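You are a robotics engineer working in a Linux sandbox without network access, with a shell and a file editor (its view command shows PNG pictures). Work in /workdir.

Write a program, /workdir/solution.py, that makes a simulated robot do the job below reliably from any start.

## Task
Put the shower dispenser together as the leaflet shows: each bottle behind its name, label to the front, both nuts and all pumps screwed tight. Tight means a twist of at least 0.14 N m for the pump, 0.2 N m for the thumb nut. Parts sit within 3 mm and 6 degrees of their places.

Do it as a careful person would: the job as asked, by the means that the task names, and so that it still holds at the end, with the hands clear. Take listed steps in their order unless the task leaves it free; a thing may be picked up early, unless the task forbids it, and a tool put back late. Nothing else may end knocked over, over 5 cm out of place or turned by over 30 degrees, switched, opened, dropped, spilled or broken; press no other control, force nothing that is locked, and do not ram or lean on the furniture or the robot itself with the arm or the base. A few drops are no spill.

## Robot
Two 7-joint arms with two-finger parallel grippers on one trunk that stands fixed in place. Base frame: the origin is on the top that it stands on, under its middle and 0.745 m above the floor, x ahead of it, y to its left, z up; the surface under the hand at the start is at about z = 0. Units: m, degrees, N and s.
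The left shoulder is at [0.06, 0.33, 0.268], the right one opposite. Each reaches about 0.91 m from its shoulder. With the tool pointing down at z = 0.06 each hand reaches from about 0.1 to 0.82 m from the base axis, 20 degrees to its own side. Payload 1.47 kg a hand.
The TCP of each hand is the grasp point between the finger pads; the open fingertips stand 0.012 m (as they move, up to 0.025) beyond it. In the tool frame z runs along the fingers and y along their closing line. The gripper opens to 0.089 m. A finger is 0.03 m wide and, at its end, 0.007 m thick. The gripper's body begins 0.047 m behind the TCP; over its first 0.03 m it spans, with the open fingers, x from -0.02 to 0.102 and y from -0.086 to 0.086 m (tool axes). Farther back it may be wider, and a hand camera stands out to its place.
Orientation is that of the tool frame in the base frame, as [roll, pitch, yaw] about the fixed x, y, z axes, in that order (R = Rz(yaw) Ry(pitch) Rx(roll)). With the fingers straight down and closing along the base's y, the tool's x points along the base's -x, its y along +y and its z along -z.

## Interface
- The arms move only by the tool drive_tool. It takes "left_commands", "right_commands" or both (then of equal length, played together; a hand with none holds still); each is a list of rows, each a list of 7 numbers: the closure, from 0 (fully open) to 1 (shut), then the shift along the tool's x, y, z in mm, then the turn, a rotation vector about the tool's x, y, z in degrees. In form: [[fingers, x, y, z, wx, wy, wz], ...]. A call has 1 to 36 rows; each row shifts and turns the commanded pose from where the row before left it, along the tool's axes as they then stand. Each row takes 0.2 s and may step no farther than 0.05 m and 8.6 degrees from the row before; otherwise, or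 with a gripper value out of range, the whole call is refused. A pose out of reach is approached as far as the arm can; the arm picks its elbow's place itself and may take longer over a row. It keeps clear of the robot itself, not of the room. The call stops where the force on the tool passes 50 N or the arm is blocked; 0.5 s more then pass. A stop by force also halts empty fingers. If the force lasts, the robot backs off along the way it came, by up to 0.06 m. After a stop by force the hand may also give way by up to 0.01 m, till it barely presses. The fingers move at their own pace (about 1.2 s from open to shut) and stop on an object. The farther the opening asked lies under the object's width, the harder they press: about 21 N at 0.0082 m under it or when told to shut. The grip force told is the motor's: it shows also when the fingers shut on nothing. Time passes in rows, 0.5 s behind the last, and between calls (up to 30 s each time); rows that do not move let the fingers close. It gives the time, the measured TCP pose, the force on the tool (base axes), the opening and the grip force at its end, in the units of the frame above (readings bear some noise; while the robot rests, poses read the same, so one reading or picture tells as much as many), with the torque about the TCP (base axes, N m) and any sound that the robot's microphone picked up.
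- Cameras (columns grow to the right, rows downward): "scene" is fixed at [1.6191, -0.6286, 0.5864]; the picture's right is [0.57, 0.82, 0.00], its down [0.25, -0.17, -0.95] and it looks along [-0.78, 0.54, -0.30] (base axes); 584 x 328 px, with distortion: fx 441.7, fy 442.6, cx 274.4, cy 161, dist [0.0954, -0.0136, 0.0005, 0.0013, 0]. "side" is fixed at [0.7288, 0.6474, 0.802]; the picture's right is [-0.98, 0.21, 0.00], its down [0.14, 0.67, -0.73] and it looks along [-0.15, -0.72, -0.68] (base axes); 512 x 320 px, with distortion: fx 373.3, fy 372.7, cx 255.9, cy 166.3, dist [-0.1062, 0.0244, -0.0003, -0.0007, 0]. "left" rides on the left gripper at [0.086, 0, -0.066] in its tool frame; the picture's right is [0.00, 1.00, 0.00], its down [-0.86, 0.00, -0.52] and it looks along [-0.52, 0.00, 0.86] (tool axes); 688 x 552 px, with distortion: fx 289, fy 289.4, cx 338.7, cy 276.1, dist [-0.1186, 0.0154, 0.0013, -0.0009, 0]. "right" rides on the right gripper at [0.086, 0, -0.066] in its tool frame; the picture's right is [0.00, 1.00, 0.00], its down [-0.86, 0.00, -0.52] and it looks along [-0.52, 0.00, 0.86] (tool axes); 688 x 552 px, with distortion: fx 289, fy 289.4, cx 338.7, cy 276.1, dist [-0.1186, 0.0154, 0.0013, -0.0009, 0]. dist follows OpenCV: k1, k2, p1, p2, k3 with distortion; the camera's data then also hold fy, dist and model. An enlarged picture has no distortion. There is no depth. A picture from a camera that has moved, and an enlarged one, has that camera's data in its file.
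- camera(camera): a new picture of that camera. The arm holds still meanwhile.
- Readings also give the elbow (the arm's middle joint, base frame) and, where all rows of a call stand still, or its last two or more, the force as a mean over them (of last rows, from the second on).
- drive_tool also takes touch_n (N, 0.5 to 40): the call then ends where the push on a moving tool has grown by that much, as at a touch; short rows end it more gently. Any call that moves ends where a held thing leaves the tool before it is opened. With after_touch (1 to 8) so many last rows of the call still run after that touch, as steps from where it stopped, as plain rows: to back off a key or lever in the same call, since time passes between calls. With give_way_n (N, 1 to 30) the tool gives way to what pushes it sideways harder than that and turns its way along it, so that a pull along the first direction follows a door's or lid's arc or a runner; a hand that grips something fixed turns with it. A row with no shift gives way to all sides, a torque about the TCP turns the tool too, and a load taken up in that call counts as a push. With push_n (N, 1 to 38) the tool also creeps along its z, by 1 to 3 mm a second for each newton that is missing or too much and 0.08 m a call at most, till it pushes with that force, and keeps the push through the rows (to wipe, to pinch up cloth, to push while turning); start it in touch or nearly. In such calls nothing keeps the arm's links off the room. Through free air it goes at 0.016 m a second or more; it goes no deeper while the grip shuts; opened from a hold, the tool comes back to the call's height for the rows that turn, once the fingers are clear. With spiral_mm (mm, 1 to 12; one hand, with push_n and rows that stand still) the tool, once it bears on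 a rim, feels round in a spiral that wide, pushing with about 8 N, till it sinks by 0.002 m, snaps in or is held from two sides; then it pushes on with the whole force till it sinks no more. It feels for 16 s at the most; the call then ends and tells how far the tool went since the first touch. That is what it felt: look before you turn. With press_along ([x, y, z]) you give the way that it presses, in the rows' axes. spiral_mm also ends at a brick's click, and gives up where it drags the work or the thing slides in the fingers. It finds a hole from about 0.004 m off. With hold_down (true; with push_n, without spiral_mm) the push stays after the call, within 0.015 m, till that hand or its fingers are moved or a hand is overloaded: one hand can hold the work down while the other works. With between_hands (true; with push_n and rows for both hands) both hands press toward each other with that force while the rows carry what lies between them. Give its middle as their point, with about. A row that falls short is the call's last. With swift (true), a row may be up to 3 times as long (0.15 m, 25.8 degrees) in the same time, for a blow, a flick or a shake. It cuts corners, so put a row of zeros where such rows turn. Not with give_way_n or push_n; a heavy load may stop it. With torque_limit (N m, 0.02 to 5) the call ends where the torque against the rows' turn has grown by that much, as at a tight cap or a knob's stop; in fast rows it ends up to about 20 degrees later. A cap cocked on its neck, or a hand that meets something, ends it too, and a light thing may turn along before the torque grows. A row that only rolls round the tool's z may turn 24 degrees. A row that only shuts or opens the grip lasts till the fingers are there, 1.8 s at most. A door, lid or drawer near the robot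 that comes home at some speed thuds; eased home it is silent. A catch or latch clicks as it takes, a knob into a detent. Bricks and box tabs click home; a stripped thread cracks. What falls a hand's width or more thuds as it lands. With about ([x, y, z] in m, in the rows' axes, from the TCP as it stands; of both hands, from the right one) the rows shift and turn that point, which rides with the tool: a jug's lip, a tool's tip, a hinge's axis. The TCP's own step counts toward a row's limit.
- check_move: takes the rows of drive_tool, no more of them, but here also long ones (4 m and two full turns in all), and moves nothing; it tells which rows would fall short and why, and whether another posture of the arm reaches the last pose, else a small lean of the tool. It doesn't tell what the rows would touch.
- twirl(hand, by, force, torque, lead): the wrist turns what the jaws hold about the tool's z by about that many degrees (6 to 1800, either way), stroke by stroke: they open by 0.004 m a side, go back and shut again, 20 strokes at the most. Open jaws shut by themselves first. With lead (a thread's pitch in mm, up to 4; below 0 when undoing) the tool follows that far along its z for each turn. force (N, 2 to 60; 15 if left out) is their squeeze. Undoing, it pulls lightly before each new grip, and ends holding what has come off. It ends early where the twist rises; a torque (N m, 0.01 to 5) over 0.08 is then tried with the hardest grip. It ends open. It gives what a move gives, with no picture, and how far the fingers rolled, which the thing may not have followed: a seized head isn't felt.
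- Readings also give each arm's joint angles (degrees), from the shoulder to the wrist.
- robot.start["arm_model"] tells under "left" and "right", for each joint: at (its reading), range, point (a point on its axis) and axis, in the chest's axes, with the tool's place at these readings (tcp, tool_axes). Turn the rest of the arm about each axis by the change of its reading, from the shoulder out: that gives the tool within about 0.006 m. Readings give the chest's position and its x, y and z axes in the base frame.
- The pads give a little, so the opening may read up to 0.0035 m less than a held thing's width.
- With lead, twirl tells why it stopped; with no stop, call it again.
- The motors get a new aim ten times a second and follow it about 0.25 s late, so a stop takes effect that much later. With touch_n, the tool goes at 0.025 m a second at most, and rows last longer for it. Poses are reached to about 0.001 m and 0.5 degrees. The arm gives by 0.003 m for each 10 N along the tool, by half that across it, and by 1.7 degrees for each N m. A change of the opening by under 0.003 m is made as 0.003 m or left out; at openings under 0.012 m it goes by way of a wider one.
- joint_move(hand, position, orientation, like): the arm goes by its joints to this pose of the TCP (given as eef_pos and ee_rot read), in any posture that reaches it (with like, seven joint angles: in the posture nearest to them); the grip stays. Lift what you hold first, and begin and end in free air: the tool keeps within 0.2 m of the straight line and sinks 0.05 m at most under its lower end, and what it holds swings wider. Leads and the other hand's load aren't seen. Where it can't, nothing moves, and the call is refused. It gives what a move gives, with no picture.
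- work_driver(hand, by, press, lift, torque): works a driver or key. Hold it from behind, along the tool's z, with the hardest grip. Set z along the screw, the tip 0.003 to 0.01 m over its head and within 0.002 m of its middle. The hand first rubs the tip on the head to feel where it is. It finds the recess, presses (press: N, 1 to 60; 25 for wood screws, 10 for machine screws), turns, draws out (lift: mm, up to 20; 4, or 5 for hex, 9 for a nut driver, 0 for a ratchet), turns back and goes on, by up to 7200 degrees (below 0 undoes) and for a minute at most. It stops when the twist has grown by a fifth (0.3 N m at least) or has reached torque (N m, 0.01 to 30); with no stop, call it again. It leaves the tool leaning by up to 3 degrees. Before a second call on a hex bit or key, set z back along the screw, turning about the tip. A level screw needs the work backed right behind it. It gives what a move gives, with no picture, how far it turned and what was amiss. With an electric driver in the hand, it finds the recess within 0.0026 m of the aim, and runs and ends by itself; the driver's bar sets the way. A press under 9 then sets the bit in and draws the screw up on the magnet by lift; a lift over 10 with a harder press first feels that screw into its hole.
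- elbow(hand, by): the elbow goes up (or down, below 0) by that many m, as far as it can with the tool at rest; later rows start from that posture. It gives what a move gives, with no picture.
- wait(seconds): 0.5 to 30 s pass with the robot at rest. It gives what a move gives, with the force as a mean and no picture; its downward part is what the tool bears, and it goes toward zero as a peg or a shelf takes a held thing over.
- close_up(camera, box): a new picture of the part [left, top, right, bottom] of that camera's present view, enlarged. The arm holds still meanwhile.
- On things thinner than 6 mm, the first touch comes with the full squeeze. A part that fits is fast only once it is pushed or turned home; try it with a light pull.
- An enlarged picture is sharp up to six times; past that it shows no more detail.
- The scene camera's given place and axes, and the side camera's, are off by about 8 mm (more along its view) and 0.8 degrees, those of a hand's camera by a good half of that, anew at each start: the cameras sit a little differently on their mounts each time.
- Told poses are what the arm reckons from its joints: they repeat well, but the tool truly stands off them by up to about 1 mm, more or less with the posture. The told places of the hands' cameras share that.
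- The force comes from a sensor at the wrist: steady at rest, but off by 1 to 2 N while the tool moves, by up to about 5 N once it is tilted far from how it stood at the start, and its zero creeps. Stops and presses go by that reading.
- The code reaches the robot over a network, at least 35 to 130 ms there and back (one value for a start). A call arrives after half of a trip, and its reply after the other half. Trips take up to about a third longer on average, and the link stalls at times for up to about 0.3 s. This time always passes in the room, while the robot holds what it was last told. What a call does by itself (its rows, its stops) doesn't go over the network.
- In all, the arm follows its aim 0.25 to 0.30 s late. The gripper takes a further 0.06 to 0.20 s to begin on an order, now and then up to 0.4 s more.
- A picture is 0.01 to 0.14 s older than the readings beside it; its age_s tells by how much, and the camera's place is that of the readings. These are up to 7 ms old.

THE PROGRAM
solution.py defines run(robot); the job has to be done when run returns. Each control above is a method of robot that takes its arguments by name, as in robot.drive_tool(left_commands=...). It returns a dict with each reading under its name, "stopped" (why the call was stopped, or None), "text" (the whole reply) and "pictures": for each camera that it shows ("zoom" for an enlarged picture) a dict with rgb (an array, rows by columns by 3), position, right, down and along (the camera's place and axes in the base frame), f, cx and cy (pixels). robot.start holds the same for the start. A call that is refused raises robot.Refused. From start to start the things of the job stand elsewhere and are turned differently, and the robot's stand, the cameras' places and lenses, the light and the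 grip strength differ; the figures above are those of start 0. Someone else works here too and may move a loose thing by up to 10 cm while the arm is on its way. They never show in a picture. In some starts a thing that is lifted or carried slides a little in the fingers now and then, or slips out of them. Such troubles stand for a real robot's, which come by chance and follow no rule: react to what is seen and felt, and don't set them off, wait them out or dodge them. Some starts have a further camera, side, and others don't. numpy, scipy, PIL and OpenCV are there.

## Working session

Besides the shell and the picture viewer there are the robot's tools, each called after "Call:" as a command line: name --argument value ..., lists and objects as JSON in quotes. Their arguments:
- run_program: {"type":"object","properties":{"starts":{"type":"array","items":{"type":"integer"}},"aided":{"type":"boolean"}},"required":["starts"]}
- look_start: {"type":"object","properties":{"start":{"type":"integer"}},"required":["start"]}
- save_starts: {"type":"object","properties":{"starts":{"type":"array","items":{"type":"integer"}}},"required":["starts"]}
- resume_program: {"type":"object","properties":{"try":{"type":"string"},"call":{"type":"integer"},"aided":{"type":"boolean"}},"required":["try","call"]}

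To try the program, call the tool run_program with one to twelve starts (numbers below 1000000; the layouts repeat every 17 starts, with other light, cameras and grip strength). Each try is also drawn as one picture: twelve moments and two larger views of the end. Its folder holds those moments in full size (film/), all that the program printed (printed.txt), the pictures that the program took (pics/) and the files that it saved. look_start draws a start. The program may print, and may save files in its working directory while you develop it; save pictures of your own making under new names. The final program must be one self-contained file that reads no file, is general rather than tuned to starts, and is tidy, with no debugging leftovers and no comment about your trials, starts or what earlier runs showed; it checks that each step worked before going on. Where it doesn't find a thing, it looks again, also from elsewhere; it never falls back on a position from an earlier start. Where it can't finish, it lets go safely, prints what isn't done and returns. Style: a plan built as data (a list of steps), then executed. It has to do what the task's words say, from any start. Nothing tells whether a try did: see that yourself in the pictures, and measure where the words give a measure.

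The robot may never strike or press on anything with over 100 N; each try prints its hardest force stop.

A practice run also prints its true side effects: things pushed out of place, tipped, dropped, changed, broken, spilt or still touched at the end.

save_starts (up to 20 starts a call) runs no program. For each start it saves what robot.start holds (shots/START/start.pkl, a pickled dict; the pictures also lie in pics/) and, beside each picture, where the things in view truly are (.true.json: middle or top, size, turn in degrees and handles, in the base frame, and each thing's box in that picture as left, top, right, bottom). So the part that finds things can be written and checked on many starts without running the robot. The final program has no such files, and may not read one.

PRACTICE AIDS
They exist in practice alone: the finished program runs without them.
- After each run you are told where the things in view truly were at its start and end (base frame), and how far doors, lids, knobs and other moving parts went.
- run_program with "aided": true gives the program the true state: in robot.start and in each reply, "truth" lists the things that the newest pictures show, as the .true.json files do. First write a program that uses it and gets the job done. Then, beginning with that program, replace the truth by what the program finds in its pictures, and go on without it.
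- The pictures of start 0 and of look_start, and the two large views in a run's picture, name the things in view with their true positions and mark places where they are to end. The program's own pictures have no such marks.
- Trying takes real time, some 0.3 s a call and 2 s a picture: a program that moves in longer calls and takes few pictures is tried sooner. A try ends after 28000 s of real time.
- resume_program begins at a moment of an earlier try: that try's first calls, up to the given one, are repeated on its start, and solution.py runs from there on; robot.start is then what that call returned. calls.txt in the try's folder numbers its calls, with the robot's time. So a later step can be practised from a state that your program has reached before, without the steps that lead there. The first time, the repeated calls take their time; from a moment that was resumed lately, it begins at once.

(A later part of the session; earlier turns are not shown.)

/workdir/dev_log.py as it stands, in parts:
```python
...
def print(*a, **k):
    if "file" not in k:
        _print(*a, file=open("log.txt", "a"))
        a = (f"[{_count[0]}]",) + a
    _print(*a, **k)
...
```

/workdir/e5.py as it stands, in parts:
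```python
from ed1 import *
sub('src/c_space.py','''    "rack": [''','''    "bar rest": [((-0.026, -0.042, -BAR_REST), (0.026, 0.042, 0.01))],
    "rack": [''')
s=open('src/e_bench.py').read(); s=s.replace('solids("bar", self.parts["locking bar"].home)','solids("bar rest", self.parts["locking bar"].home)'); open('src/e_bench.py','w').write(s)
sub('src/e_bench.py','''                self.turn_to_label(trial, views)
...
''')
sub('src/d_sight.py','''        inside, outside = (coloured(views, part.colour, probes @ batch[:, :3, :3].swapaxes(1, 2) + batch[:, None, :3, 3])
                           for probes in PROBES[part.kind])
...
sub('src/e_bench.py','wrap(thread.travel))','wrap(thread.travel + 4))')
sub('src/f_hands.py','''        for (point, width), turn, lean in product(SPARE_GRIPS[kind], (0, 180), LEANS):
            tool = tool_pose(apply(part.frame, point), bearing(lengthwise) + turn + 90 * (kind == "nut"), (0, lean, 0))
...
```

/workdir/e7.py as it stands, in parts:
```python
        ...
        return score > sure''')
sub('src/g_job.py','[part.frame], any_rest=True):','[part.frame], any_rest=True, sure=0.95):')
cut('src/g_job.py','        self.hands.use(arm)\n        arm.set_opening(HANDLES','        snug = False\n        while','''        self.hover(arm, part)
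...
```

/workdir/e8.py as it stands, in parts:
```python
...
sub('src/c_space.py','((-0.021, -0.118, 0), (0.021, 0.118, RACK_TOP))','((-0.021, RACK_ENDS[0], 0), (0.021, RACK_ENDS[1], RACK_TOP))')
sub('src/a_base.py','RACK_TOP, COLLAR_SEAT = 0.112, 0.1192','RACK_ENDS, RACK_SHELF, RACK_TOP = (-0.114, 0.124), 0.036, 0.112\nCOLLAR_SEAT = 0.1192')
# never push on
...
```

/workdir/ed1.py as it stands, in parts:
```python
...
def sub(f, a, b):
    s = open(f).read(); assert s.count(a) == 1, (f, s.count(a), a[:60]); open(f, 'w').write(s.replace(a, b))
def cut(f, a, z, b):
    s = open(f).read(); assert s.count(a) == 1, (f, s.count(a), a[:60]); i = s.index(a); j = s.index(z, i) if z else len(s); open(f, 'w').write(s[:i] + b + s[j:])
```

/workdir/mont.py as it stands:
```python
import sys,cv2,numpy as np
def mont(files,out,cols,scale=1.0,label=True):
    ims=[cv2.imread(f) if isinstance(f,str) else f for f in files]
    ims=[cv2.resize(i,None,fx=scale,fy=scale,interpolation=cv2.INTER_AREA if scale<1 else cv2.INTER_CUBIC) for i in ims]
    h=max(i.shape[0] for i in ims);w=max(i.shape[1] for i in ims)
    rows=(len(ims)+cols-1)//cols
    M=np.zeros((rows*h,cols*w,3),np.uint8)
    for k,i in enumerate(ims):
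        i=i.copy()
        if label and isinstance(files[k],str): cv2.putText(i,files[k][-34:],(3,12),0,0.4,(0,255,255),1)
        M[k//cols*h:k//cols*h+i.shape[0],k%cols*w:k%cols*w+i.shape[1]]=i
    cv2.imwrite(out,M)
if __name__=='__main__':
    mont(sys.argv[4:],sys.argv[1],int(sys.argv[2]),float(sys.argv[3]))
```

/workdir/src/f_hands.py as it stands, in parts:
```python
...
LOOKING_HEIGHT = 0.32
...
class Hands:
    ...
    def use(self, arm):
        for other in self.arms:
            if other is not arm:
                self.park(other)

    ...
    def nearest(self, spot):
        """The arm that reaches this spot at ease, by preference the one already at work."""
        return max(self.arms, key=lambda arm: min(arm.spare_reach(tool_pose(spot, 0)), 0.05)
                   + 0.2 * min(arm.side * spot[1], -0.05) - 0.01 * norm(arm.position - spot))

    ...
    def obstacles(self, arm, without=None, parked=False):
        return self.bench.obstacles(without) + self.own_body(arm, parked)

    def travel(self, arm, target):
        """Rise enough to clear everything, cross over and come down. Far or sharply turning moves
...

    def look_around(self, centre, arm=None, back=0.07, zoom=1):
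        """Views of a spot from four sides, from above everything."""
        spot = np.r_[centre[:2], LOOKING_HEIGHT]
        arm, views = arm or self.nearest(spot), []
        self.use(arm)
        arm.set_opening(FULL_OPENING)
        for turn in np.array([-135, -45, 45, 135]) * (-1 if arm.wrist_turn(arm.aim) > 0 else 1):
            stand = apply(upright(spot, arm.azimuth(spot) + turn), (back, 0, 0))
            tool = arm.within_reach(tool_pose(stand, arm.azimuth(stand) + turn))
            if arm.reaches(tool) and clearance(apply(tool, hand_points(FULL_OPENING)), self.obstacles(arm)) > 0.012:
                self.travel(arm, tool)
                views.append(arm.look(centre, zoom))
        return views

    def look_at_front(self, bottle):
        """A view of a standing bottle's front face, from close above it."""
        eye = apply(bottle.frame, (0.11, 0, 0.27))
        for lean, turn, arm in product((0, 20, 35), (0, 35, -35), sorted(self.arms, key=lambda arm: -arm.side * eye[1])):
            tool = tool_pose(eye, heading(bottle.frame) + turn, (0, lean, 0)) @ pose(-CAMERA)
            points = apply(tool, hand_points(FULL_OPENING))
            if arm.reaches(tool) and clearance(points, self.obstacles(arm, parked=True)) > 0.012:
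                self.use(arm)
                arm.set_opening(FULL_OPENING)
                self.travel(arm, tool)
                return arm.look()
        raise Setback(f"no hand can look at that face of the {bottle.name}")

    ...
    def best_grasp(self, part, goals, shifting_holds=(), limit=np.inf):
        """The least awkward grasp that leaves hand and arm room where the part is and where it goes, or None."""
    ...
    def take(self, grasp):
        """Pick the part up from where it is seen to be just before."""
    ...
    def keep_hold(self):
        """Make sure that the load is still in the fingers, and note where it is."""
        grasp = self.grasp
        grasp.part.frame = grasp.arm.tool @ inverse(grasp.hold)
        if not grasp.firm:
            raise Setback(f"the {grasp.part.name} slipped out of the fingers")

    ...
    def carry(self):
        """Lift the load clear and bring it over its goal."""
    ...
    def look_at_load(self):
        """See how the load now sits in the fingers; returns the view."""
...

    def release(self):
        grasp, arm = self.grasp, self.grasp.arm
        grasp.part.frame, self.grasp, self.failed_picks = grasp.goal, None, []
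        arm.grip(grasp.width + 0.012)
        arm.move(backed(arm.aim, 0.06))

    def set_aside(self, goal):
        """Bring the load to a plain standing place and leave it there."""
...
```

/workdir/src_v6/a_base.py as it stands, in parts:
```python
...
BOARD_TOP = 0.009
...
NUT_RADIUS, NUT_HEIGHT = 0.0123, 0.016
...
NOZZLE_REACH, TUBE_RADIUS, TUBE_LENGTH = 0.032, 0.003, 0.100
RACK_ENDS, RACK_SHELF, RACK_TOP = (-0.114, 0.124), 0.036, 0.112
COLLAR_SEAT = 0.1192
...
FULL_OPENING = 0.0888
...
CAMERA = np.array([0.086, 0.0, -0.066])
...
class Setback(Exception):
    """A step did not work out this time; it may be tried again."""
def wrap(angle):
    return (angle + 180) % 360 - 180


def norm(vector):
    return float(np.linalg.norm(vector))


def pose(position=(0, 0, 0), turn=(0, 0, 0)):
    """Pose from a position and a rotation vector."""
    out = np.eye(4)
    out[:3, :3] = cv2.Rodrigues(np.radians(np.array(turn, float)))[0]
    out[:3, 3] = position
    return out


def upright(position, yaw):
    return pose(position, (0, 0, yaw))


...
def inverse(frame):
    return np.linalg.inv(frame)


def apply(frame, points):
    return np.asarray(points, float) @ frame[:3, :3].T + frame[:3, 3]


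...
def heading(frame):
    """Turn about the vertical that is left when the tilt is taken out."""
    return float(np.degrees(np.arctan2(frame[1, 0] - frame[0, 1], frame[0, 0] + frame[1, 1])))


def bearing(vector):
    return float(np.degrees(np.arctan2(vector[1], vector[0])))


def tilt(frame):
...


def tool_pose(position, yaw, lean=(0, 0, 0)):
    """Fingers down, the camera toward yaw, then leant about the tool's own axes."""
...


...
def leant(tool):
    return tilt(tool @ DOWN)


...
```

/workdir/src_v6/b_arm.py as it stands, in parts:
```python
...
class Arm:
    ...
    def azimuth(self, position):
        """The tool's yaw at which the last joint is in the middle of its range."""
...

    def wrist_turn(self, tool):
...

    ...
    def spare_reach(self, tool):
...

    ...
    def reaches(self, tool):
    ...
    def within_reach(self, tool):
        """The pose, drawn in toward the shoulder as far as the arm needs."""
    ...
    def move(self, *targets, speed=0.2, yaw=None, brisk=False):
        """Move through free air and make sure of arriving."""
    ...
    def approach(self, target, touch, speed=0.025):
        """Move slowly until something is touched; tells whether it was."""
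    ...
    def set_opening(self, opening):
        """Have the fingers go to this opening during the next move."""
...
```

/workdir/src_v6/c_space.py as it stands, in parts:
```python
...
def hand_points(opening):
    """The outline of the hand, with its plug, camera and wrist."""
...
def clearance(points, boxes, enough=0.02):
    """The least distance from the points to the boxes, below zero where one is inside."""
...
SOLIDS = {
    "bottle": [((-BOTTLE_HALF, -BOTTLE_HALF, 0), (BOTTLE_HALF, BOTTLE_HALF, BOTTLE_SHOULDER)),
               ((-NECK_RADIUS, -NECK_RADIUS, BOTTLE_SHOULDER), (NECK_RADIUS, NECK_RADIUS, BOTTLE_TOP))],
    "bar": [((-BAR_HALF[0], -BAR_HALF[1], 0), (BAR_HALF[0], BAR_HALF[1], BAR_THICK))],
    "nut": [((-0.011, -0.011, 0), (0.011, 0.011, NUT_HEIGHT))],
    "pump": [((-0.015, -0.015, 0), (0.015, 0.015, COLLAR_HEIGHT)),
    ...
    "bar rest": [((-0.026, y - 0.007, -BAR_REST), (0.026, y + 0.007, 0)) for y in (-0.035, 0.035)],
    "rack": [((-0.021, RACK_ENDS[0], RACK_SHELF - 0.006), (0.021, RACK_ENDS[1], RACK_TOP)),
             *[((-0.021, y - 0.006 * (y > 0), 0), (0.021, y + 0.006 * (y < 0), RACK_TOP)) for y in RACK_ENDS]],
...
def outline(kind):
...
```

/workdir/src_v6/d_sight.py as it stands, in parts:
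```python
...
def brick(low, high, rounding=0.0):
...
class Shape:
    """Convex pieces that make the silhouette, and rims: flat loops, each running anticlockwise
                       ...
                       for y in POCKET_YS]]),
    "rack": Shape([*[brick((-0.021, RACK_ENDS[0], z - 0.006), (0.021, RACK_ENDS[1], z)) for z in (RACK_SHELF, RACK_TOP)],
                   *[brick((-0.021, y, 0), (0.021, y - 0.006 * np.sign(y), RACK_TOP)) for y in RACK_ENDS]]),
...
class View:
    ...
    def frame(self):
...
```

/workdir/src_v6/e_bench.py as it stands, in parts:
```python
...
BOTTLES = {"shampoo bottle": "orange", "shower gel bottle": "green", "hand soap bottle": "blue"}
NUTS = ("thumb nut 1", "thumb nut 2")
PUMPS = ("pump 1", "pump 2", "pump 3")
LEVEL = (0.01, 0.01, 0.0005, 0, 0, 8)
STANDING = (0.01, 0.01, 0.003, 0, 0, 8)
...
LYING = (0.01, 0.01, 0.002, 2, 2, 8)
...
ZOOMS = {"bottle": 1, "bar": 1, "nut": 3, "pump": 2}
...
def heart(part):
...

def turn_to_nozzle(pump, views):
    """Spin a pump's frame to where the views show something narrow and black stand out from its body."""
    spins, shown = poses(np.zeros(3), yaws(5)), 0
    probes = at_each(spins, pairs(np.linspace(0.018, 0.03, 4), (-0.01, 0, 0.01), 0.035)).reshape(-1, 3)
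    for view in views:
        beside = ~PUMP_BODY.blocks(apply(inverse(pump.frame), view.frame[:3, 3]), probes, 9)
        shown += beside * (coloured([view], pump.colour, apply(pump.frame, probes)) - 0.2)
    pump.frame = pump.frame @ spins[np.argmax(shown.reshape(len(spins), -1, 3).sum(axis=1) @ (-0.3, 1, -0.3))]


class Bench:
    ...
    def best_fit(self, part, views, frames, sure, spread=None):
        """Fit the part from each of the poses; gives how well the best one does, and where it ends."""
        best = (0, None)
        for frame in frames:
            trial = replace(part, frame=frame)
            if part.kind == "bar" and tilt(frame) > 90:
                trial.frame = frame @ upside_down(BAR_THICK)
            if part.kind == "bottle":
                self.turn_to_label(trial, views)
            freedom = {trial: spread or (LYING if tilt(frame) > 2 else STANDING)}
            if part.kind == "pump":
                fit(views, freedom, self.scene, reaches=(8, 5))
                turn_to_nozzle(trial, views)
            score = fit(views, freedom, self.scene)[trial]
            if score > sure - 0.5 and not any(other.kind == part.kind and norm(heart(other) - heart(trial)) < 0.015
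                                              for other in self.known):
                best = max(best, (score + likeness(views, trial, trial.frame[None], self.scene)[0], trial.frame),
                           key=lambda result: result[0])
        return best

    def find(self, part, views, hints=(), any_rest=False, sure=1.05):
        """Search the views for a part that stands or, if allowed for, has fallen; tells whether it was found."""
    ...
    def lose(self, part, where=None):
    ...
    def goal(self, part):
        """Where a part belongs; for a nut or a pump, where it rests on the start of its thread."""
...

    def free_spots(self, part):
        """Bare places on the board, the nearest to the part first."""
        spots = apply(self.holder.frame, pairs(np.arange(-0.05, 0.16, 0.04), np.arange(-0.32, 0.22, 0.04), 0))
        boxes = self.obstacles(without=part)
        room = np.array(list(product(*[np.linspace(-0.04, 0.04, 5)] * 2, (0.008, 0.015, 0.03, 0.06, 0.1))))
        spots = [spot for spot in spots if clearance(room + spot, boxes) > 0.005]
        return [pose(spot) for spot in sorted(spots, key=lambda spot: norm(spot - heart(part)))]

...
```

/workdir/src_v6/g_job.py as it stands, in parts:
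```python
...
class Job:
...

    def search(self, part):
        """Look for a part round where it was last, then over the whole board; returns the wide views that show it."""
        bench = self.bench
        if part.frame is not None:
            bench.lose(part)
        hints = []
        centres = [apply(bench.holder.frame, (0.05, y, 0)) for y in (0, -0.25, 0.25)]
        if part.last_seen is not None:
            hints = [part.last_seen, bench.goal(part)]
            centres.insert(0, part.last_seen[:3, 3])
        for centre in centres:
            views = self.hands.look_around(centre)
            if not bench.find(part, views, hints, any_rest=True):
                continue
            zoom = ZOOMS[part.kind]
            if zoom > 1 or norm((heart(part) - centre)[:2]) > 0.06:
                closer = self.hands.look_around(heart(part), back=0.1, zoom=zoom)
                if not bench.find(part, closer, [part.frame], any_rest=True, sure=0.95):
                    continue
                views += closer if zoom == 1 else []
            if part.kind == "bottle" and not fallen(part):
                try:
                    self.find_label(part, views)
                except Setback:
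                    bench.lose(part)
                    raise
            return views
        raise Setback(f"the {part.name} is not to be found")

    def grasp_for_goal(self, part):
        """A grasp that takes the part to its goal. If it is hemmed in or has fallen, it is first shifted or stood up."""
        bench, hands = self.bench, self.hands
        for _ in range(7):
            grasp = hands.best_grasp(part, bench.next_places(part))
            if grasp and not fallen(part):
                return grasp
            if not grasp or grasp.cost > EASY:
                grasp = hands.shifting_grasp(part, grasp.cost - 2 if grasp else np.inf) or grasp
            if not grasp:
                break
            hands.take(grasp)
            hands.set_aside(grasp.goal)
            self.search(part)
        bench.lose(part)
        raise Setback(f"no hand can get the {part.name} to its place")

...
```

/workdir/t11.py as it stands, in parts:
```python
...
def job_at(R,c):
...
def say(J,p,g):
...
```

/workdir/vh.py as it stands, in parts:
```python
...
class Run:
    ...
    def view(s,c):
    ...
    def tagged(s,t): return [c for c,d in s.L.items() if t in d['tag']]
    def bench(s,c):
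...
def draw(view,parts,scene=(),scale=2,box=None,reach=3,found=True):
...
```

View /workdir/v/u.png

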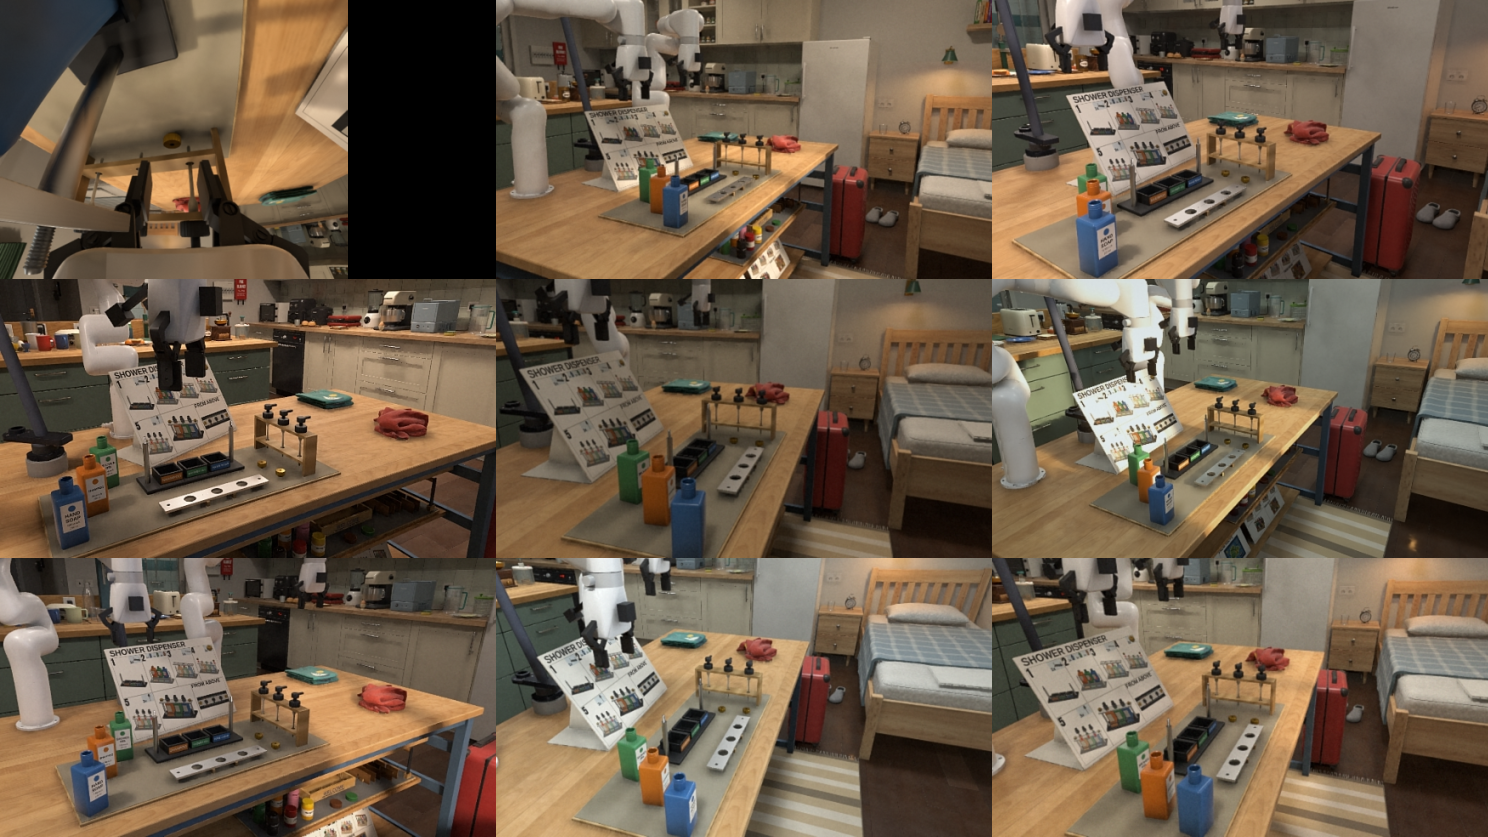

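```bash
cd /workdir && grep -h "in_fingers pump" runs/032_start*/log.txt runs/027_start3*/log.txt | awk '{$1=$2=$3=$4=$5=$6=$7="";print}' | head -24; cat ed1.py | head -20; grep -h "end pump" runs/027_*/log.txt runs/032_*/log.txt | awk '{print $NF}' | tr '\n' ' '
```

```text
       0.14} [-0.6, -0.9, -0.1, -0.3, -0.0, -0.0]
       0.19} [-0.0, 0.0, -0.5, -0.1, 0.1, -0.0]
       0.19} [-1.0, -0.5, -0.0, 0.0, 0.2, -0.1]
       0.15} [-0.3, -0.2, 0.2, 0.3, 0.1, -0.1]
       0.16} [-0.4, -1.1, -0.2, -0.3, -0.0, -0.1]
       0.23} [0.4, 0.1, -0.8, -0.4, -0.0, -0.1]
       0.26} [-1.3, -0.9, -0.0, -0.2, 0.1, -0.1]
       0.19} [-0.2, 0.4, 0.1, 0.4, 0.3, -0.0]
       0.54} [-0.8, -1.1, -0.9, -0.2, -0.0, -0.1]
       0.19} [-0.0, 0.2, 0.0, -0.3, -0.0, -0.1]
       0.12} [-1.1, 0.1, 0.1, -0.2, 0.4, -0.0]
       0.15} [-0.4, -0.1, -0.8, -0.1, 0.3, 0.1]
       0.27} [-0.9, 0.3, -1.1, -0.1, 0.4, 0.1]
       0.12} [0.1, -0.5, 0.0, 0.1, 0.3, 0.1]
       0.14} [-1.0, 0.1, -0.2, 0.0, 0.6, -0.0]
       0.2} [-0.1, -0.1, 0.2, 0.0, 0.4, -0.0]
       0.13} [-2.5, -0.3, -1.3, 0.0, 0.3, 0.1]
       0.11} [-0.0, 0.4, -0.4, -0.0, 0.2, 0.1]
       0.14} [-0.8, 0.0, -0.3, 0.0, 0.5, -0.0]
       0.17} [-0.1, 0.2, 0.1, -0.1, 0.4, -0.0]
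       0.26} [-0.7, -0.4, 0.1, -0.3, 0.3, 0.1]
       0.23} [-0.1, 0.0, -0.0, 0.1, 0.0, 0.1]
       0.81} [-0.7, -0.3, 0.3, 0.2, 0.5, -0.0]
       0.88} [-0.1, 0.2, -0.2, 0.3, 0.3, -0.1]
import re
def sub(f, a, b):
    s = open(f).read(); assert s.count(a) == 1, (f, s.count(a), a[:60]); open(f, 'w').write(s.replace(a, b))
def cut(f, a, z, b):
    s = open(f).read(); assert s.count(a) == 1, (f, s.count(a), a[:60]); i = s.index(a); j = s.index(z, i) if z else len(s); open(f, 'w').write(s[:i] + b + s[j:])
-3.1] -5.6] -1.1] -3.5] -2.2] -1.0] -5.3] -3.2] -1.0] -5.7] -4.9] -2.4] -2.6] -3.0] -1.0] -2.6] -2.3] -0.4] -4.1] -5.7] -2.0] -5.3] -3.7] -3.1] -1.3] 0.9] 2.8] -1.4] -1.3] 2.1] -1.7] 0.8] 1.3] 
```

```bash
cd /workdir && for f in runs/02[789]_*/log.txt runs/03[23]_*/log.txt; do grep -A2 "check<fit_part" $f | grep "recheck pump" | awk '{printf "%s ", $NF}'; done; echo; for f in runs/027_*/log.txt runs/032_*/log.txt; do grep -A1 "camera .* screw<" $f | grep "recheck pump" | awk '{printf "%s ", $NF}'; done; echo; grep -n "pump" runs/033_start6/log.txt | cut -c1-150 | tail -32
```

```text
0.4] -0.0] 0.4] -0.4] -0.5] -0.1] 0.6] 0.8] 0.7] 0.4] 0.9] 0.4] -0.8] -0.1] -0.1] 0.3] 0.8] 0.9] 0.2] 0.4] -0.2] 0.8] -0.2] -0.2] -0.1] 0.5] 0.1] -0.5] 0.7] -0.0] 0.2] 0.5] 0.1] 0.3] -0.4] -0.1] 1.7] 0.3] 0.1] 0.6] 0.4] 0.2] 3.3] -0.6] 0.3] 0.2] 0.3] 0.9] -0.1] -0.1] 0.8] 0.5] -0.1] -0.7] 1.3] -0.2] 0.2] 0.3] 1.1] 1.0] -0.2] -0.2] 0.1] 
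0.5] -0.6] 0.4] -0.7] 1.5] 1.1] -2.3] 0.6] -0.0] -0.2] -0.4] 0.6] -0.1] 0.8] 0.8] -0.5] 0.1] 1.2] 0.3] 0.4] 0.3] -1.1] -0.1] -0.9] 0.3] -0.3] -0.8] -0.4] -2.2] -0.5] -0.2] -0.0] 0.7] 
430:  # find pump 2 True {'pump 2': 0.65} ('at', [138.8, 169.4, 16.0, -19.7, 97.2, -81.5])
444:  # find pump 2 True {'pump 2': 0.15} [-0.7, -1.2, -0.2, -0.2, -0.0, -2.0]
452:  # recheck pump 2 0.69 {'pump 2': 0.69} [0.2, 0.1, 1.2, -0.3, 0.4, 0.1]
463:  # in_fingers pump 2 None {'pump 2': 0.09} [-0.5, -0.2, 0.8, 1.0, -0.2, -0.0]
478:  # find pump 2 True {'pump 2': 0.93} ('at', [0.4, -1.0, 137.7, 0.0, 0.0, 118.9])
490:  # find pump 2 True {'pump 2': 0.17} [0.6, 0.4, 0.4, 0.6, -1.7, -0.1]
497:  # recheck pump 2 0.63 {'pump 2': 0.63} [2.0, -1.5, -0.1, 0.1, 0.0, 3.0]
506:  # in_fingers pump 2 None {'pump 2': 0.17} [-1.7, -0.6, -1.0, -0.4, 0.2, 0.1]
512:  # in_fingers pump 2 None {'pump 2': 0.17} [-0.3, 0.2, -0.1, 0.9, 0.2, 0.1]
521:  # recheck pump 2 0.87 {'pump 2': 0.87} [-0.6, 0.4, -0.7, -0.0, 0.0, 1.0]
522:  # STEP set pump 3 on its thread
527:  # recheck pump 3 0.86 {'pump 3': 0.86} [0.4, -0.3, 0.0, 0.0, 0.0, 0.0]
536:STAGED FALL of pump 3 [0.461, 0.091, 0.301]
537:set pump 3 on its thread: the left hand did not arrive (the held thing left the tool)
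539:  # STEP set pump 3 on its thread
548:  # find pump 3 True {'pump 3': 0.19} ('at', [73.1, -25.3, 24.4, 103.1, -102.4, 97.9])
561:  # find pump 3 True {'pump 3': 0.2} [1.0, -1.2, -0.6, -0.1, -0.1, -3.4]
566:  # recheck pump 3 0.54 {'pump 3': 0.54} [0.5, 0.6, 0.5, 0.1, -0.4, -0.1]
574:  # in_fingers pump 3 None {'pump 3': 0.12} [0.0, 0.0, 0.0, 0.0, 0.0, -0.0]
588:  # find pump 3 True {'pump 3': 0.83} ('at', [83.5, 126.7, 16.3, 8.4, 106.2, -97.9])
601:  # find pump 3 True {'pump 3': 0.19} [-0.5, -0.6, -0.4, -0.1, -1.2, -6.1]
607:  # recheck pump 3 0.64 {'pump 3': 0.64} [-0.5, 0.3, 0.3, -0.2, 0.2, 0.1]
618:  # in_fingers pump 3 None {'pump 3': 0.11} [-0.3, 0.5, 1.3, -1.6, 0.4, -0.0]
635:  # find pump 3 True {'pump 3': 0.83} ('at', [1.4, 71.0, 136.8, -0.0, -0.0, -152.8])
648:  # find pump 3 True {'pump 3': 0.21} [0.1, 0.1, 1.0, 0.0, -0.0, -1.3]
655:  # recheck pump 3 0.91 {'pump 3': 0.91} [-0.4, 0.7, -0.0, 0.0, -0.0, 0.7]
664:  # in_fingers pump 3 None {'pump 3': 0.08} [1.5, 0.4, 0.2, 0.1, -0.6, -1.1]
670:  # in_fingers pump 3 None {'pump 3': 0.77} [-0.0, -0.3, -0.4, -0.5, -0.3, -0.7]
678:  # recheck pump 3 0.9 {'pump 3': 0.9} [-0.0, 0.8, -0.5, 0.0, -0.0, -0.2]
689:  # end pump 1 [-1.3, -70.4, 137.4, -0.0, 0.0, -1.0]
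690:  # end pump 2 [0.6, 0.2, 137.0, -0.0, 0.0, -0.9]
691:  # end pump 3 [-1.8, 70.7, 137.7, -0.0, 0.0, -2.2]
```

```bash
cd /workdir && cat > t37.py <<'E'
from t11 import *
from mont import mont
R=Run('033_start6'); B=R.bench(678); H=B.holder.frame
for c in (478,490,497,506,512,521,635,655,664,670,678):
    c=min(k for k in R.L if k>=c); d=R.L[c]
    print(c,[( (apply(inverse(H),t['centre'])*1000).round().tolist(), round(wrap(t['yaw']-90-heading(H)),1)) for t in d['truth'] if t['name']=='pump'],[round(wrap(heading(np.array(f))-heading(H)),1) for n,f in d['parts'].items() if 'pump' in n])
ims=[]
for c,n in ((497,'pump 2'),(512,'pump 2'),(521,'pump 2'),(678,'pump 3')):
    b=R.bench(c); ims.append(draw(R.view(c),[b.parts[n]],b.known,2,440))
mont(ims,'v/u.png',4,.8)
E
python3 t37.py
```

```text
Traceback (most recent call last):
  File "/workdir/t37.py", line 3, in <module>
    R=Run('033_start6'); B=R.bench(678); H=B.holder.frame
                           ~~~~~~~^^^^^
  File "/workdir/vh.py", line 24, in bench
    d=s.L[c]; b=Bench(); b.pockets=d['pockets']
      ~~~^^^
KeyError: 678
```

View /workdir/v/u.png

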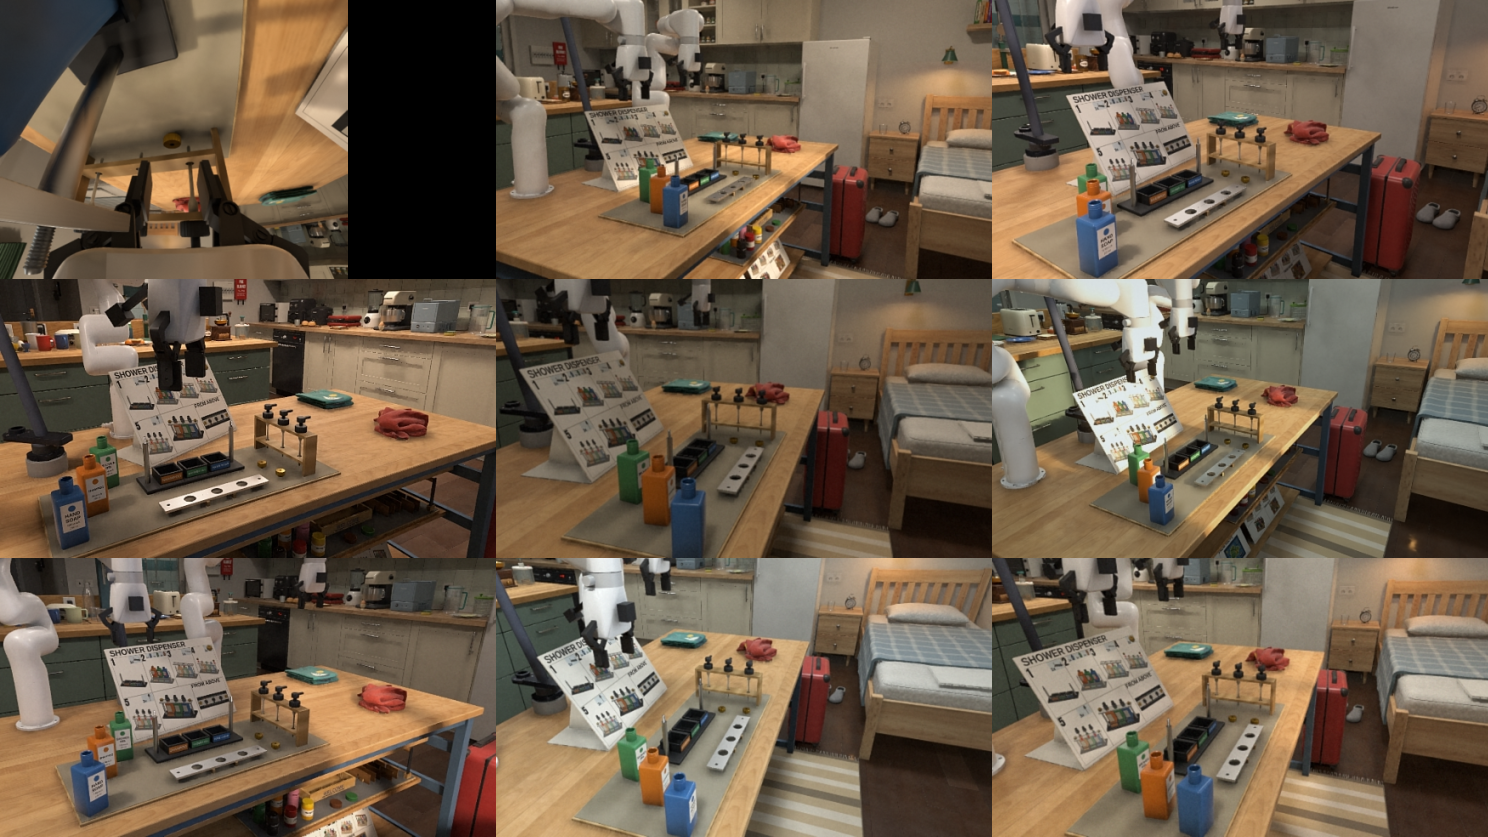

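```bash
cd /workdir && cat > t37.py <<'E'
from t11 import *
from mont import mont
R=Run('033_start6'); cs=[c for c,d in R.L.items() if not 'look_around' in d['tag']][-14:]; H=R.bench(cs[-1]).holder.frame
for c in cs:
    d=R.L[c]
    print(c,d['tag'][:12],[(round(apply(inverse(H),t['centre'])[1]*1000), round(wrap(t['yaw']-90-heading(H)),1)) for t in d['truth'] if t['name']=='pump' and 'yaw' in t],[round(wrap(heading(np.array(f))-heading(H)),1) for n,f in d['parts'].items() if 'pump' in n])
E
python3 t37.py
```

```text
365 look_at_load [(277, 89.9), (4, 117.9), (-71, -1.1)] [-0.9, 117.9, 89.9]
396 take<fit_par [(277, 89.9), (6, 118.9), (-71, -1.1)] [-0.9, 118.8, 89.9]
404 look_at_load [(277, 89.9), (-3, -8.1), (-71, -1.1)] [-0.9, -2.1, 89.9]
408 look_at_load [(277, 89.9), (-2, -7.1), (-71, -1.1)] [-1.0, -2.0, 89.9]
414 check<fit_pa [(277, 89.9), (-1, -7.1), (-71, -1.1)] [-1.0, -2.1, 89.9]
418 take<fit_par [(277, 89.9), (-1, -7.1), (-71, -1.1)] [-1.1, -1.0, 89.9]
450 take<grasp_f [(-9, 111.9), (-1, -7.1), (-71, -1.1)] [-1.1, -1.0, 167.8]
457 look_at_load [(161, 89.9), (-1, -7.1), (-71, -1.1)] [-1.1, -1.0, 138.5]
487 take<grasp_f [(152, -69.1), (-1, -7.1), (-71, -1.1)] [-1.1, -1.0, -134.7]
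497 look_at_load [(69, -154.1), (-1, -7.1), (-71, -1.1)] [-1.1, -1.0, -152.0]
531 take<fit_par [(67, -154.1), (-1, -7.1), (-71, -1.1)] [-1.1, -1.0, -154.2]
539 look_at_load [(70, -4.1), (-1, -7.1), (-71, -1.1)] [-1.1, -1.0, -2.3]
543 look_at_load [(69, -3.1), (-1, -7.1), (-71, -1.1)] [-1.0, -0.9, -2.0]
548 check<fit_pa [(70, -2.1), (-1, -7.1), (-71, -1.1)] [-1.0, -0.9, -2.0]
```

```bash
cd /workdir && cat > e12.py <<'E'
from ed1 import *
sub('src/e_bench.py','''            freedom = {trial: spread or (LYING if tilt(frame) > 2 else STANDING)}
''','''            on_board = abs(frame[2, 3] - BOARD_TOP) < 0.001
            freedom = {trial: spread or (LYING if tilt(frame) > 2 else LEVEL if on_board else STANDING)}
''')
sub('src/e_bench.py','''    def free_spots(self, part):
''','''    def under_rack(self, part):
        if part.kind != "nut" or self.rack.frame is None:
            return False
        x, y, z = apply(inverse(self.rack.frame), heart(part))
        return abs(x) < RACK_HALF + NUT_RADIUS and RACK_ENDS[0] < y < RACK_ENDS[1] and z < RACK_SHELF

    def free_spots(self, part):
''')
sub('src/a_base.py','RACK_ENDS, RACK_SHELF, RACK_TOP = (-0.114, 0.124), 0.036, 0.112','RACK_HALF, RACK_ENDS, RACK_SHELF, RACK_TOP = 0.021, (-0.114, 0.124), 0.036, 0.112')
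cut('src/c_space.py','    "rack": [((-0.021','}\n','''    "rack": [((-RACK_HALF, RACK_ENDS[0], RACK_SHELF - 0.006), (RACK_HALF, RACK_ENDS[1], RACK_TOP)),
             *[((-RACK_HALF, y - 0.006 * (y > 0), 0), (RACK_HALF, y + 0.006 * (y < 0), RACK_TOP)) for y in RACK_ENDS]],
''')
cut('src/d_sight.py','    "rack": Shape(','    "neck"','''    "rack": Shape([*[brick((-RACK_HALF, RACK_ENDS[0], z - 0.006), (RACK_HALF, RACK_ENDS[1], z))
                     for z in (RACK_SHELF, RACK_TOP)], *[brick(*wall) for wall in SOLIDS["rack"][1:]]]),
''')
cut('src/f_hands.py','    def look_around(','    def look_at_front','''    def look_around(self, centre, arm=None, back=0.07, zoom=1, height=LOOKING_HEIGHT, turns=(-135, -45, 45, 135)):
        """Views of a spot from four sides, as a rule from above everything."""
        spot = np.r_[centre[:2], height]
        arm, views = arm or self.nearest(spot), []
        self.use(arm)
        arm.set_opening(FULL_OPENING)
        for turn in sorted(turns, reverse=bool(arm.wrist_turn(arm.aim) > 0)):
            stand = apply(upright(spot, arm.azimuth(spot) + turn), (back, 0, 0))
            tool = arm.within_reach(tool_pose(stand, arm.azimuth(stand) + turn))
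            if arm.reaches(tool) and clearance(apply(tool, hand_points(FULL_OPENING)), self.obstacles(arm)) > 0.012:
                self.travel(arm, tool)
                views.append(arm.look(centre, zoom))
        return views

    def look_under(self, centre, zoom=1):
        """Views of a spot from low down on either side of the rack."""
        return self.look_around(centre, back=0.17, zoom=zoom, height=0.2, turns=(-105, -70, 70, 105))

''')
cut('src/g_job.py','    def search(self, part):','            if part.kind == "bottle" and not fallen','''    def search(self, part):
        """Look for a part round where it was last, then over the whole board; returns the wide views that show it."""
        bench, hands = self.bench, self.hands
        if part.frame is not None:
            bench.lose(part)
        hints, looks = [], [(hands.look_around, apply(bench.holder.frame, (0.05, y, 0))) for y in (0, -0.25, 0.25)]
        if part.kind == "nut" and bench.rack.frame is not None:
            looks.insert(0, (hands.look_under, bench.rack.frame[:3, 3]))
        if part.last_seen is not None:
            hints = [part.last_seen, bench.goal(part)]
            looks.insert(0, (hands.look_around, part.last_seen[:3, 3]))
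        for look, centre in looks:
            views = look(centre)
            if not bench.find(part, views, hints, any_rest=True):
                continue
            zoom = ZOOMS[part.kind]
            if zoom > 1 or norm((heart(part) - centre)[:2]) > 0.06:
                closer = (hands.look_under(heart(part), zoom) if bench.under_rack(part)
                          else hands.look_around(heart(part), back=0.1, zoom=zoom))
                if not bench.find(part, closer, [part.frame], any_rest=True, sure=0.95):
                    continue
                views += closer if zoom == 1 else []
''')
sub('src/g_job.py','''            if not grasp:
                break
            hands.take(grasp)
            hands.set_aside(grasp.goal)
            self.search(part)
''','''            if grasp:
                hands.take(grasp)
                hands.set_aside(grasp.goal)
            elif bench.under_rack(part):
                self.push_out(part)
            else:
                break
            self.search(part)
''')
sub('src/g_job.py','''    def grasp_for_goal(self, part):
''','''    def push_out(self, nut):
        """Borrow the nearest pump, and push a nut that no finger reaches out from under the rack with its tube."""
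        bench, hands = self.bench, self.hands
        pump = min((bench.parts[name] for name in PUMPS), key=lambda pump: norm(pump.home[:3, 3] - heart(nut)))
        if pump.frame is None:
            self.search(pump)
        rack = bench.rack.frame
        tip = rack @ pose((RACK_HALF + 0.008, apply(inverse(rack), heart(nut))[1], 0.009), (0, 75, 0))
        grasp = hands.best_grasp(pump, [tip @ upright((0, 0, TUBE_LENGTH), spin) for spin in (0, 180)])
        if not grasp:
            raise Setback(f"no hand can bring a tube under the rack to {nut.name}")
        hands.take(grasp)
        hands.push_with_load(rack[:3, 0] * -0.066)
        hands.set_aside(pump.home)
        self.search(pump)

    def grasp_for_goal(self, part):
''')
sub('src/f_hands.py','''    def release(self):
''','''    def push_with_load(self, way):
        """Bring the load to its goal, push it gently this way from there, and draw it back."""
        grasp, arm = self.grasp, self.grasp.arm
        self.carry()
        self.look_at_load()
        arm.approach(grasp.place, touch=3)
        start = arm.aim
        arm.approach(pose(way) @ start, touch=4, speed=0.015)
        arm.move(start, speed=0.05)
        self.keep_hold()

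    def release(self):
''')
E
python3 e12.py && ./build.sh && cat > t38.py <<'E'
from t11 import *
for run in ['027_start33','027_start35','027_start40','029_start10','033_start4','032_start0','032_start7','032_start3','033_start6','033_start8','027_start15','027_start46','033_start13']:
    R=Run(run); c=[c for c in R.tagged('take<fit_part') if np.array(R.L[c]['parts'].get('locking bar',np.zeros((4,4))))[2,3]>.1][-1 if run=='033_start8' else 0]
    J=job_at(R,c); B=J.bench; H=B.holder.frame; rack=B.rack.frame
    for n in PUMPS: B.parts[n].frame=B.parts[n].home
    print(run,H[:2,3]*1000,round(heading(H)))
    for x in (-.055,.02,.135):
        nut=apply(H,(x,.26,.009)); pump=min((B.parts[n] for n in PUMPS),key=lambda p:norm(p.home[:3,3]-nut))
        tip = rack @ pose((RACK_HALF + 0.008, apply(inverse(rack), nut)[1], 0.009), (0, 75, 0))
        g=J.hands.best_grasp(pump,[tip @ upright((0, 0, TUBE_LENGTH), spin) for spin in (0, 180)])
        if not g: print('   ',x,'NONE'); continue
        end=pose(rack[:3,0]*-.066)@g.place
        print('   ',x,say(J,pump,g)[:12],say(J,pump,g)[-40:],'cam z',round(apply(g.place,CAMERA)[2],2),'end room',round(1000*clearance(apply(end,hand_points(.032)),B.obstacles(pump)),1))
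E
python3 t38.py
```

```text
1883 solution.py
027_start33 [515.2 -79.9] 0
    -0.055 l cost 1.9 g 5.7] lean 10@109->65@-92 spare 0.23 0.21 cam z 0.16 end room 3.7
    0.02 l cost 1.9 g 5.7] lean 10@106->65@-92 spare 0.16 0.17 cam z 0.16 end room 20.0
    0.135 l cost 1.9 g 5.6] lean 10@104->65@-91 spare 0.10 0.07 cam z 0.16 end room 20.0
027_start35 [515.1  71.1] 0
    -0.055 l cost 2.2 g 5.8] lean 10@89->65@-112 spare 0.25 0.13 cam z 0.16 end room 3.3
    0.02 l cost 2.1 g 6. ] lean 10@89->65@-109 spare 0.20 0.08 cam z 0.16 end room 20.0
    0.135 l cost 4.3 g 6.3] lean 20@89->55@-106 spare 0.12 0.01 cam z 0.17 end room 20.0
027_start40 [413.5  38.5] -45
    -0.055 NONE
    0.02 NONE
    0.135 NONE
029_start10 [464.8 -29.9] 0
    -0.055 l cost 2.0 g .6] lean 10@104->65@-100 spare 0.22 0.21 cam z 0.16 end room 3.6
    0.02 l cost 2.0 g 5.7] lean 10@101->65@-99 spare 0.23 0.18 cam z 0.16 end room 20.0
    0.135 l cost 2.0 g 5.7] lean 10@100->65@-97 spare 0.16 0.09 cam z 0.16 end room 20.0
033_start4 [514.6 -29.9] 0
    -0.055 l cost 2.0 g 6.2] lean 10@102->65@-99 spare 0.25 0.20 cam z 0.16 end room 3.7
    0.02 l cost 2.0 g 6.2] lean 10@100->65@-98 spare 0.18 0.14 cam z 0.16 end room 20.0
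    0.135 l cost 2.0 g 96.2] lean 10@99->65@-96 spare 0.11 0.05 cam z 0.16 end room 20.0
032_start0 [515.2 -30.2] 0
    -0.055 l cost 2.0 g 7.2] lean 10@102->65@-99 spare 0.25 0.20 cam z 0.16 end room 3.7
    0.02 l cost 2.0 g 7.1] lean 10@100->65@-98 spare 0.18 0.14 cam z 0.16 end room 20.0
    0.135 l cost 2.0 g 97.1] lean 10@98->65@-96 spare 0.11 0.04 cam z 0.16 end room 20.0
032_start7 [504.9  28.2] 5
    -0.055 l cost 2.1 g 2.4] lean 10@96->65@-107 spare 0.26 0.19 cam z 0.16 end room 14.6
    0.02 l cost 2.1 g 6.3] lean 10@96->65@-104 spare 0.26 0.14 cam z 0.16 end room 20.0
    0.135 l cost 2.0 g 7. ] lean 10@94->65@-101 spare 0.12 0.05 cam z 0.16 end room 20.0
032_start3 [517.7 -29.1] -1
    -0.055 l cost 2.0 g 2.6] lean 10@103->65@-99 spare 0.25 0.20 cam z 0.16 end room 0.7
    0.02 l cost 2.0 g 4.2] lean 10@100->65@-97 spare 0.18 0.14 cam z 0.16 end room 20.0
    0.135 l cost 2.0 g 96.5] lean 10@98->65@-96 spare 0.11 0.04 cam z 0.16 end room 20.0
033_start6 [413.6  38.9] -45
    -0.055 NONE
    0.02 NONE
    0.135 NONE
033_start8 [515.8 -29.8] 0
    -0.055 l cost 2.0 g 6.5] lean 10@102->65@-99 spare 0.25 0.20 cam z 0.16 end room 3.9
    0.02 l cost 2.0 g 6.3] lean 10@100->65@-98 spare 0.18 0.14 cam z 0.16 end room 20.0
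    0.135 l cost 2.0 g 96.1] lean 10@98->65@-96 spare 0.11 0.04 cam z 0.16 end room 20.0
027_start15 [456.6 -10.1] 45
    -0.055 NONE
    0.02 NONE
    0.135 l cost 5.6 g 5.1] lean 30@149->45@-61 spare 0.25 0.00 cam z 0.17 end room 20.0
027_start46 [414.   38.3] -45
    -0.055 NONE
    0.02 NONE
    0.135 NONE
033_start13 [514.7 -30.3] 0
    -0.055 l cost 2.0 g 5.8] lean 10@103->65@-99 spare 0.25 0.20 cam z 0.16 end room 3.6
    0.02 l cost 2.0 g 5.8] lean 10@101->65@-98 spare 0.18 0.14 cam z 0.16 end room 20.0
    0.135 l cost 2.0 g 95.8] lean 10@99->65@-96 spare 0.11 0.05 cam z 0.16 end room 20.0
```

```bash
cd /workdir && cat > e13.py <<'E'
from ed1 import *
cut('src/g_job.py','        rack = bench.rack.frame\n','        hands.set_aside(pump.home)','''        grasp = hands.best_grasp(pump, bench.pushing_places(pump, nut))
        if not grasp:
            raise Setback(f"no hand can bring a tube under the rack to {nut.name}")
        hands.take(grasp)
        hands.push_with_tube()
''')
cut('src/f_hands.py','    def push_with_load(self, way):','        arm.move(start, speed=0.05)','''    def push_with_tube(self):
        """Bring the held pump to its goal, push its tube gently ahead from there, and draw it back."""
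        grasp, arm = self.grasp, self.grasp.arm
        self.carry()
        self.look_at_load()
        arm.approach(grasp.place, touch=3)
        start = arm.aim
        arm.approach(push_from(grasp.goal) @ start, touch=4, speed=0.015)
''')
sub('src/e_bench.py','''def turn_to_nozzle(''','''def push_from(frame):
    """The level shift that takes the tube of a pump in this pose right through under the rack."""
    return pose(frame[:3, 2] * (-0.068, -0.068, 0))


def turn_to_nozzle(''')
sub('src/e_bench.py','''    def free_spots(self, part):
''','''    def pushing_places(self, pump, nut):
        """Poses of a nearly level pump whose tube, just outside the rack, points at the nut under it."""
        x, y, z = apply(inverse(self.rack.frame), heart(nut))
        self.lose(nut)
        boxes, places = self.obstacles(without=pump), []
        for side, slant, spin in product((1, -1), (0, 20, -20, 40, -40), (0, 180)):
            way = (RACK_HALF + 0.008 - side * x) / np.cos(np.radians(slant))
            tip = self.rack.frame @ upright((x, y, z), slant + 90 - 90 * side) @ pose((way, 0, 0), (0, 77, 0))
            start = tip @ upright((0, 0, TUBE_LENGTH), spin)
            points = np.vstack([apply(frame, outline("pump")) for frame in (start, push_from(start) @ start)])
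            places += [start] * (clearance(points, boxes) > 0.002)
        return places

    def free_spots(self, part):
''')
E
python3 e13.py && ./build.sh && cat > t38.py <<'E'
from t11 import *
for run in ['027_start33','027_start35','027_start40','033_start4','032_start7','027_start15','027_start34','027_start36','027_start37','028_start1','033_start2']:
    R=Run(run); c=R.tagged('take<fit_part')[0]
    J=job_at(R,c); B=J.bench; H=B.holder.frame; rack=B.rack.frame
    for n in [*BOTTLES,'locking bar',NUTS[0]]: B.parts[n].frame=B.goal(B.parts[n])
    out=[]
    for x in (-.055,-.01,.02,.07,.135):
        nut=B.parts[NUTS[1]]; nut.frame=H@pose((x,.26,0)); pump=min((B.parts[n] for n in PUMPS),key=lambda p:norm(p.home[:3,3]-heart(nut)))
        P=B.pushing_places(pump,nut); g=J.hands.best_grasp(pump,P)
        if not g: out.append(f'NONE/{len(P)}'); continue
        end=push_from(g.goal)@g.place
        out.append(f"{g.arm.name[0]} c{g.cost:.1f} dir{wrap(bearing(g.goal[:3,2])-heading(rack)):.0f} L{leant(g.place):.0f} room{1000*clearance(apply(end,hand_points(.032)),B.obstacles(pump)):.0f} sp{g.arm.spare_reach(end)*1000:.0f}")
    print(run,H[:2,3]*1000,round(heading(H)),' | '.join(out))
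E
python3 t38.py
```

```text
1899 solution.py
027_start33 [515.3 -80. ] 0 l c3.3 dir0 L57 room4 sp191 | l c3.3 dir0 L57 room17 sp231 | l c3.3 dir0 L57 room17 sp207 | l c3.3 dir0 L57 room17 sp160 | l c3.3 dir0 L57 room17 sp98
027_start35 [515.3  71.3] 0 l c3.6 dir0 L57 room4 sp197 | l c3.6 dir0 L57 room17 sp162 | l c3.6 dir0 L57 room17 sp138 | l c3.5 dir0 L57 room17 sp97 | l c3.7 dir20 L57 room17 sp145
027_start40 [413.3  39.2] -45 NONE/12 | l c4.8 dir-140 L57 room8 sp65 | l c8.0 dir-140 L47 room18 sp55 | l c5.6 dir-160 L57 room17 sp84 | l c4.5 dir40 L57 room17 sp40
033_start4 [514.4 -29.5] 0 l c3.4 dir0 L57 room4 sp217 | l c3.4 dir0 L57 room17 sp215 | l c3.4 dir0 L57 room17 sp189 | l c3.4 dir0 L57 room17 sp143 | l c3.4 dir0 L57 room17 sp84
032_start7 [514.5  19.7] 0 l c3.5 dir0 L57 room4 sp228 | l c3.5 dir0 L57 room17 sp191 | l c3.5 dir0 L57 room17 sp166 | l c3.5 dir0 L57 room17 sp122 | l c3.5 dir0 L57 room17 sp65
027_start15 [457.3 -10.1] 45 l c3.9 dir-40 L57 room17 sp-32 | l c4.0 dir-40 L57 room17 sp14 | l c4.2 dir-40 L57 room17 sp44 | l c3.6 dir-20 L57 room17 sp-14 | l c3.7 dir-20 L57 room17 sp48
027_start34 [515.2 -30.4] 0 l c3.4 dir0 L57 room4 sp217 | l c3.4 dir0 L57 room17 sp216 | l c3.4 dir0 L57 room17 sp189 | l c3.4 dir0 L57 room17 sp144 | l c3.4 dir0 L57 room17 sp84
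027_start36 [515.   70.2] 0 l c3.6 dir0 L57 room4 sp197 | l c3.6 dir0 L57 room17 sp162 | l c3.6 dir0 L57 room17 sp138 | l c3.5 dir0 L57 room17 sp97 | l c5.3 dir0 L47 room18 sp58
027_start37 [515.4 -30.1] 0 l c3.4 dir0 L57 room4 sp217 | l c3.4 dir0 L57 room17 sp215 | l c3.4 dir0 L57 room17 sp188 | l c3.4 dir0 L57 room17 sp143 | l c3.4 dir0 L57 room17 sp83
028_start1 [514.2  69.6] 0 l c3.6 dir0 L57 room3 sp200 | l c3.6 dir0 L57 room17 sp165 | l c3.6 dir0 L57 room17 sp141 | l c3.5 dir0 L57 room17 sp99 | l c3.7 dir20 L57 room17 sp147
033_start2 [515.3  70.8] 0 l c3.6 dir0 L57 room4 sp197 | l c3.6 dir0 L57 room17 sp162 | l c3.6 dir0 L57 room17 sp138 | l c3.5 dir0 L57 room17 sp97 | l c3.7 dir20 L57 room17 sp144
```

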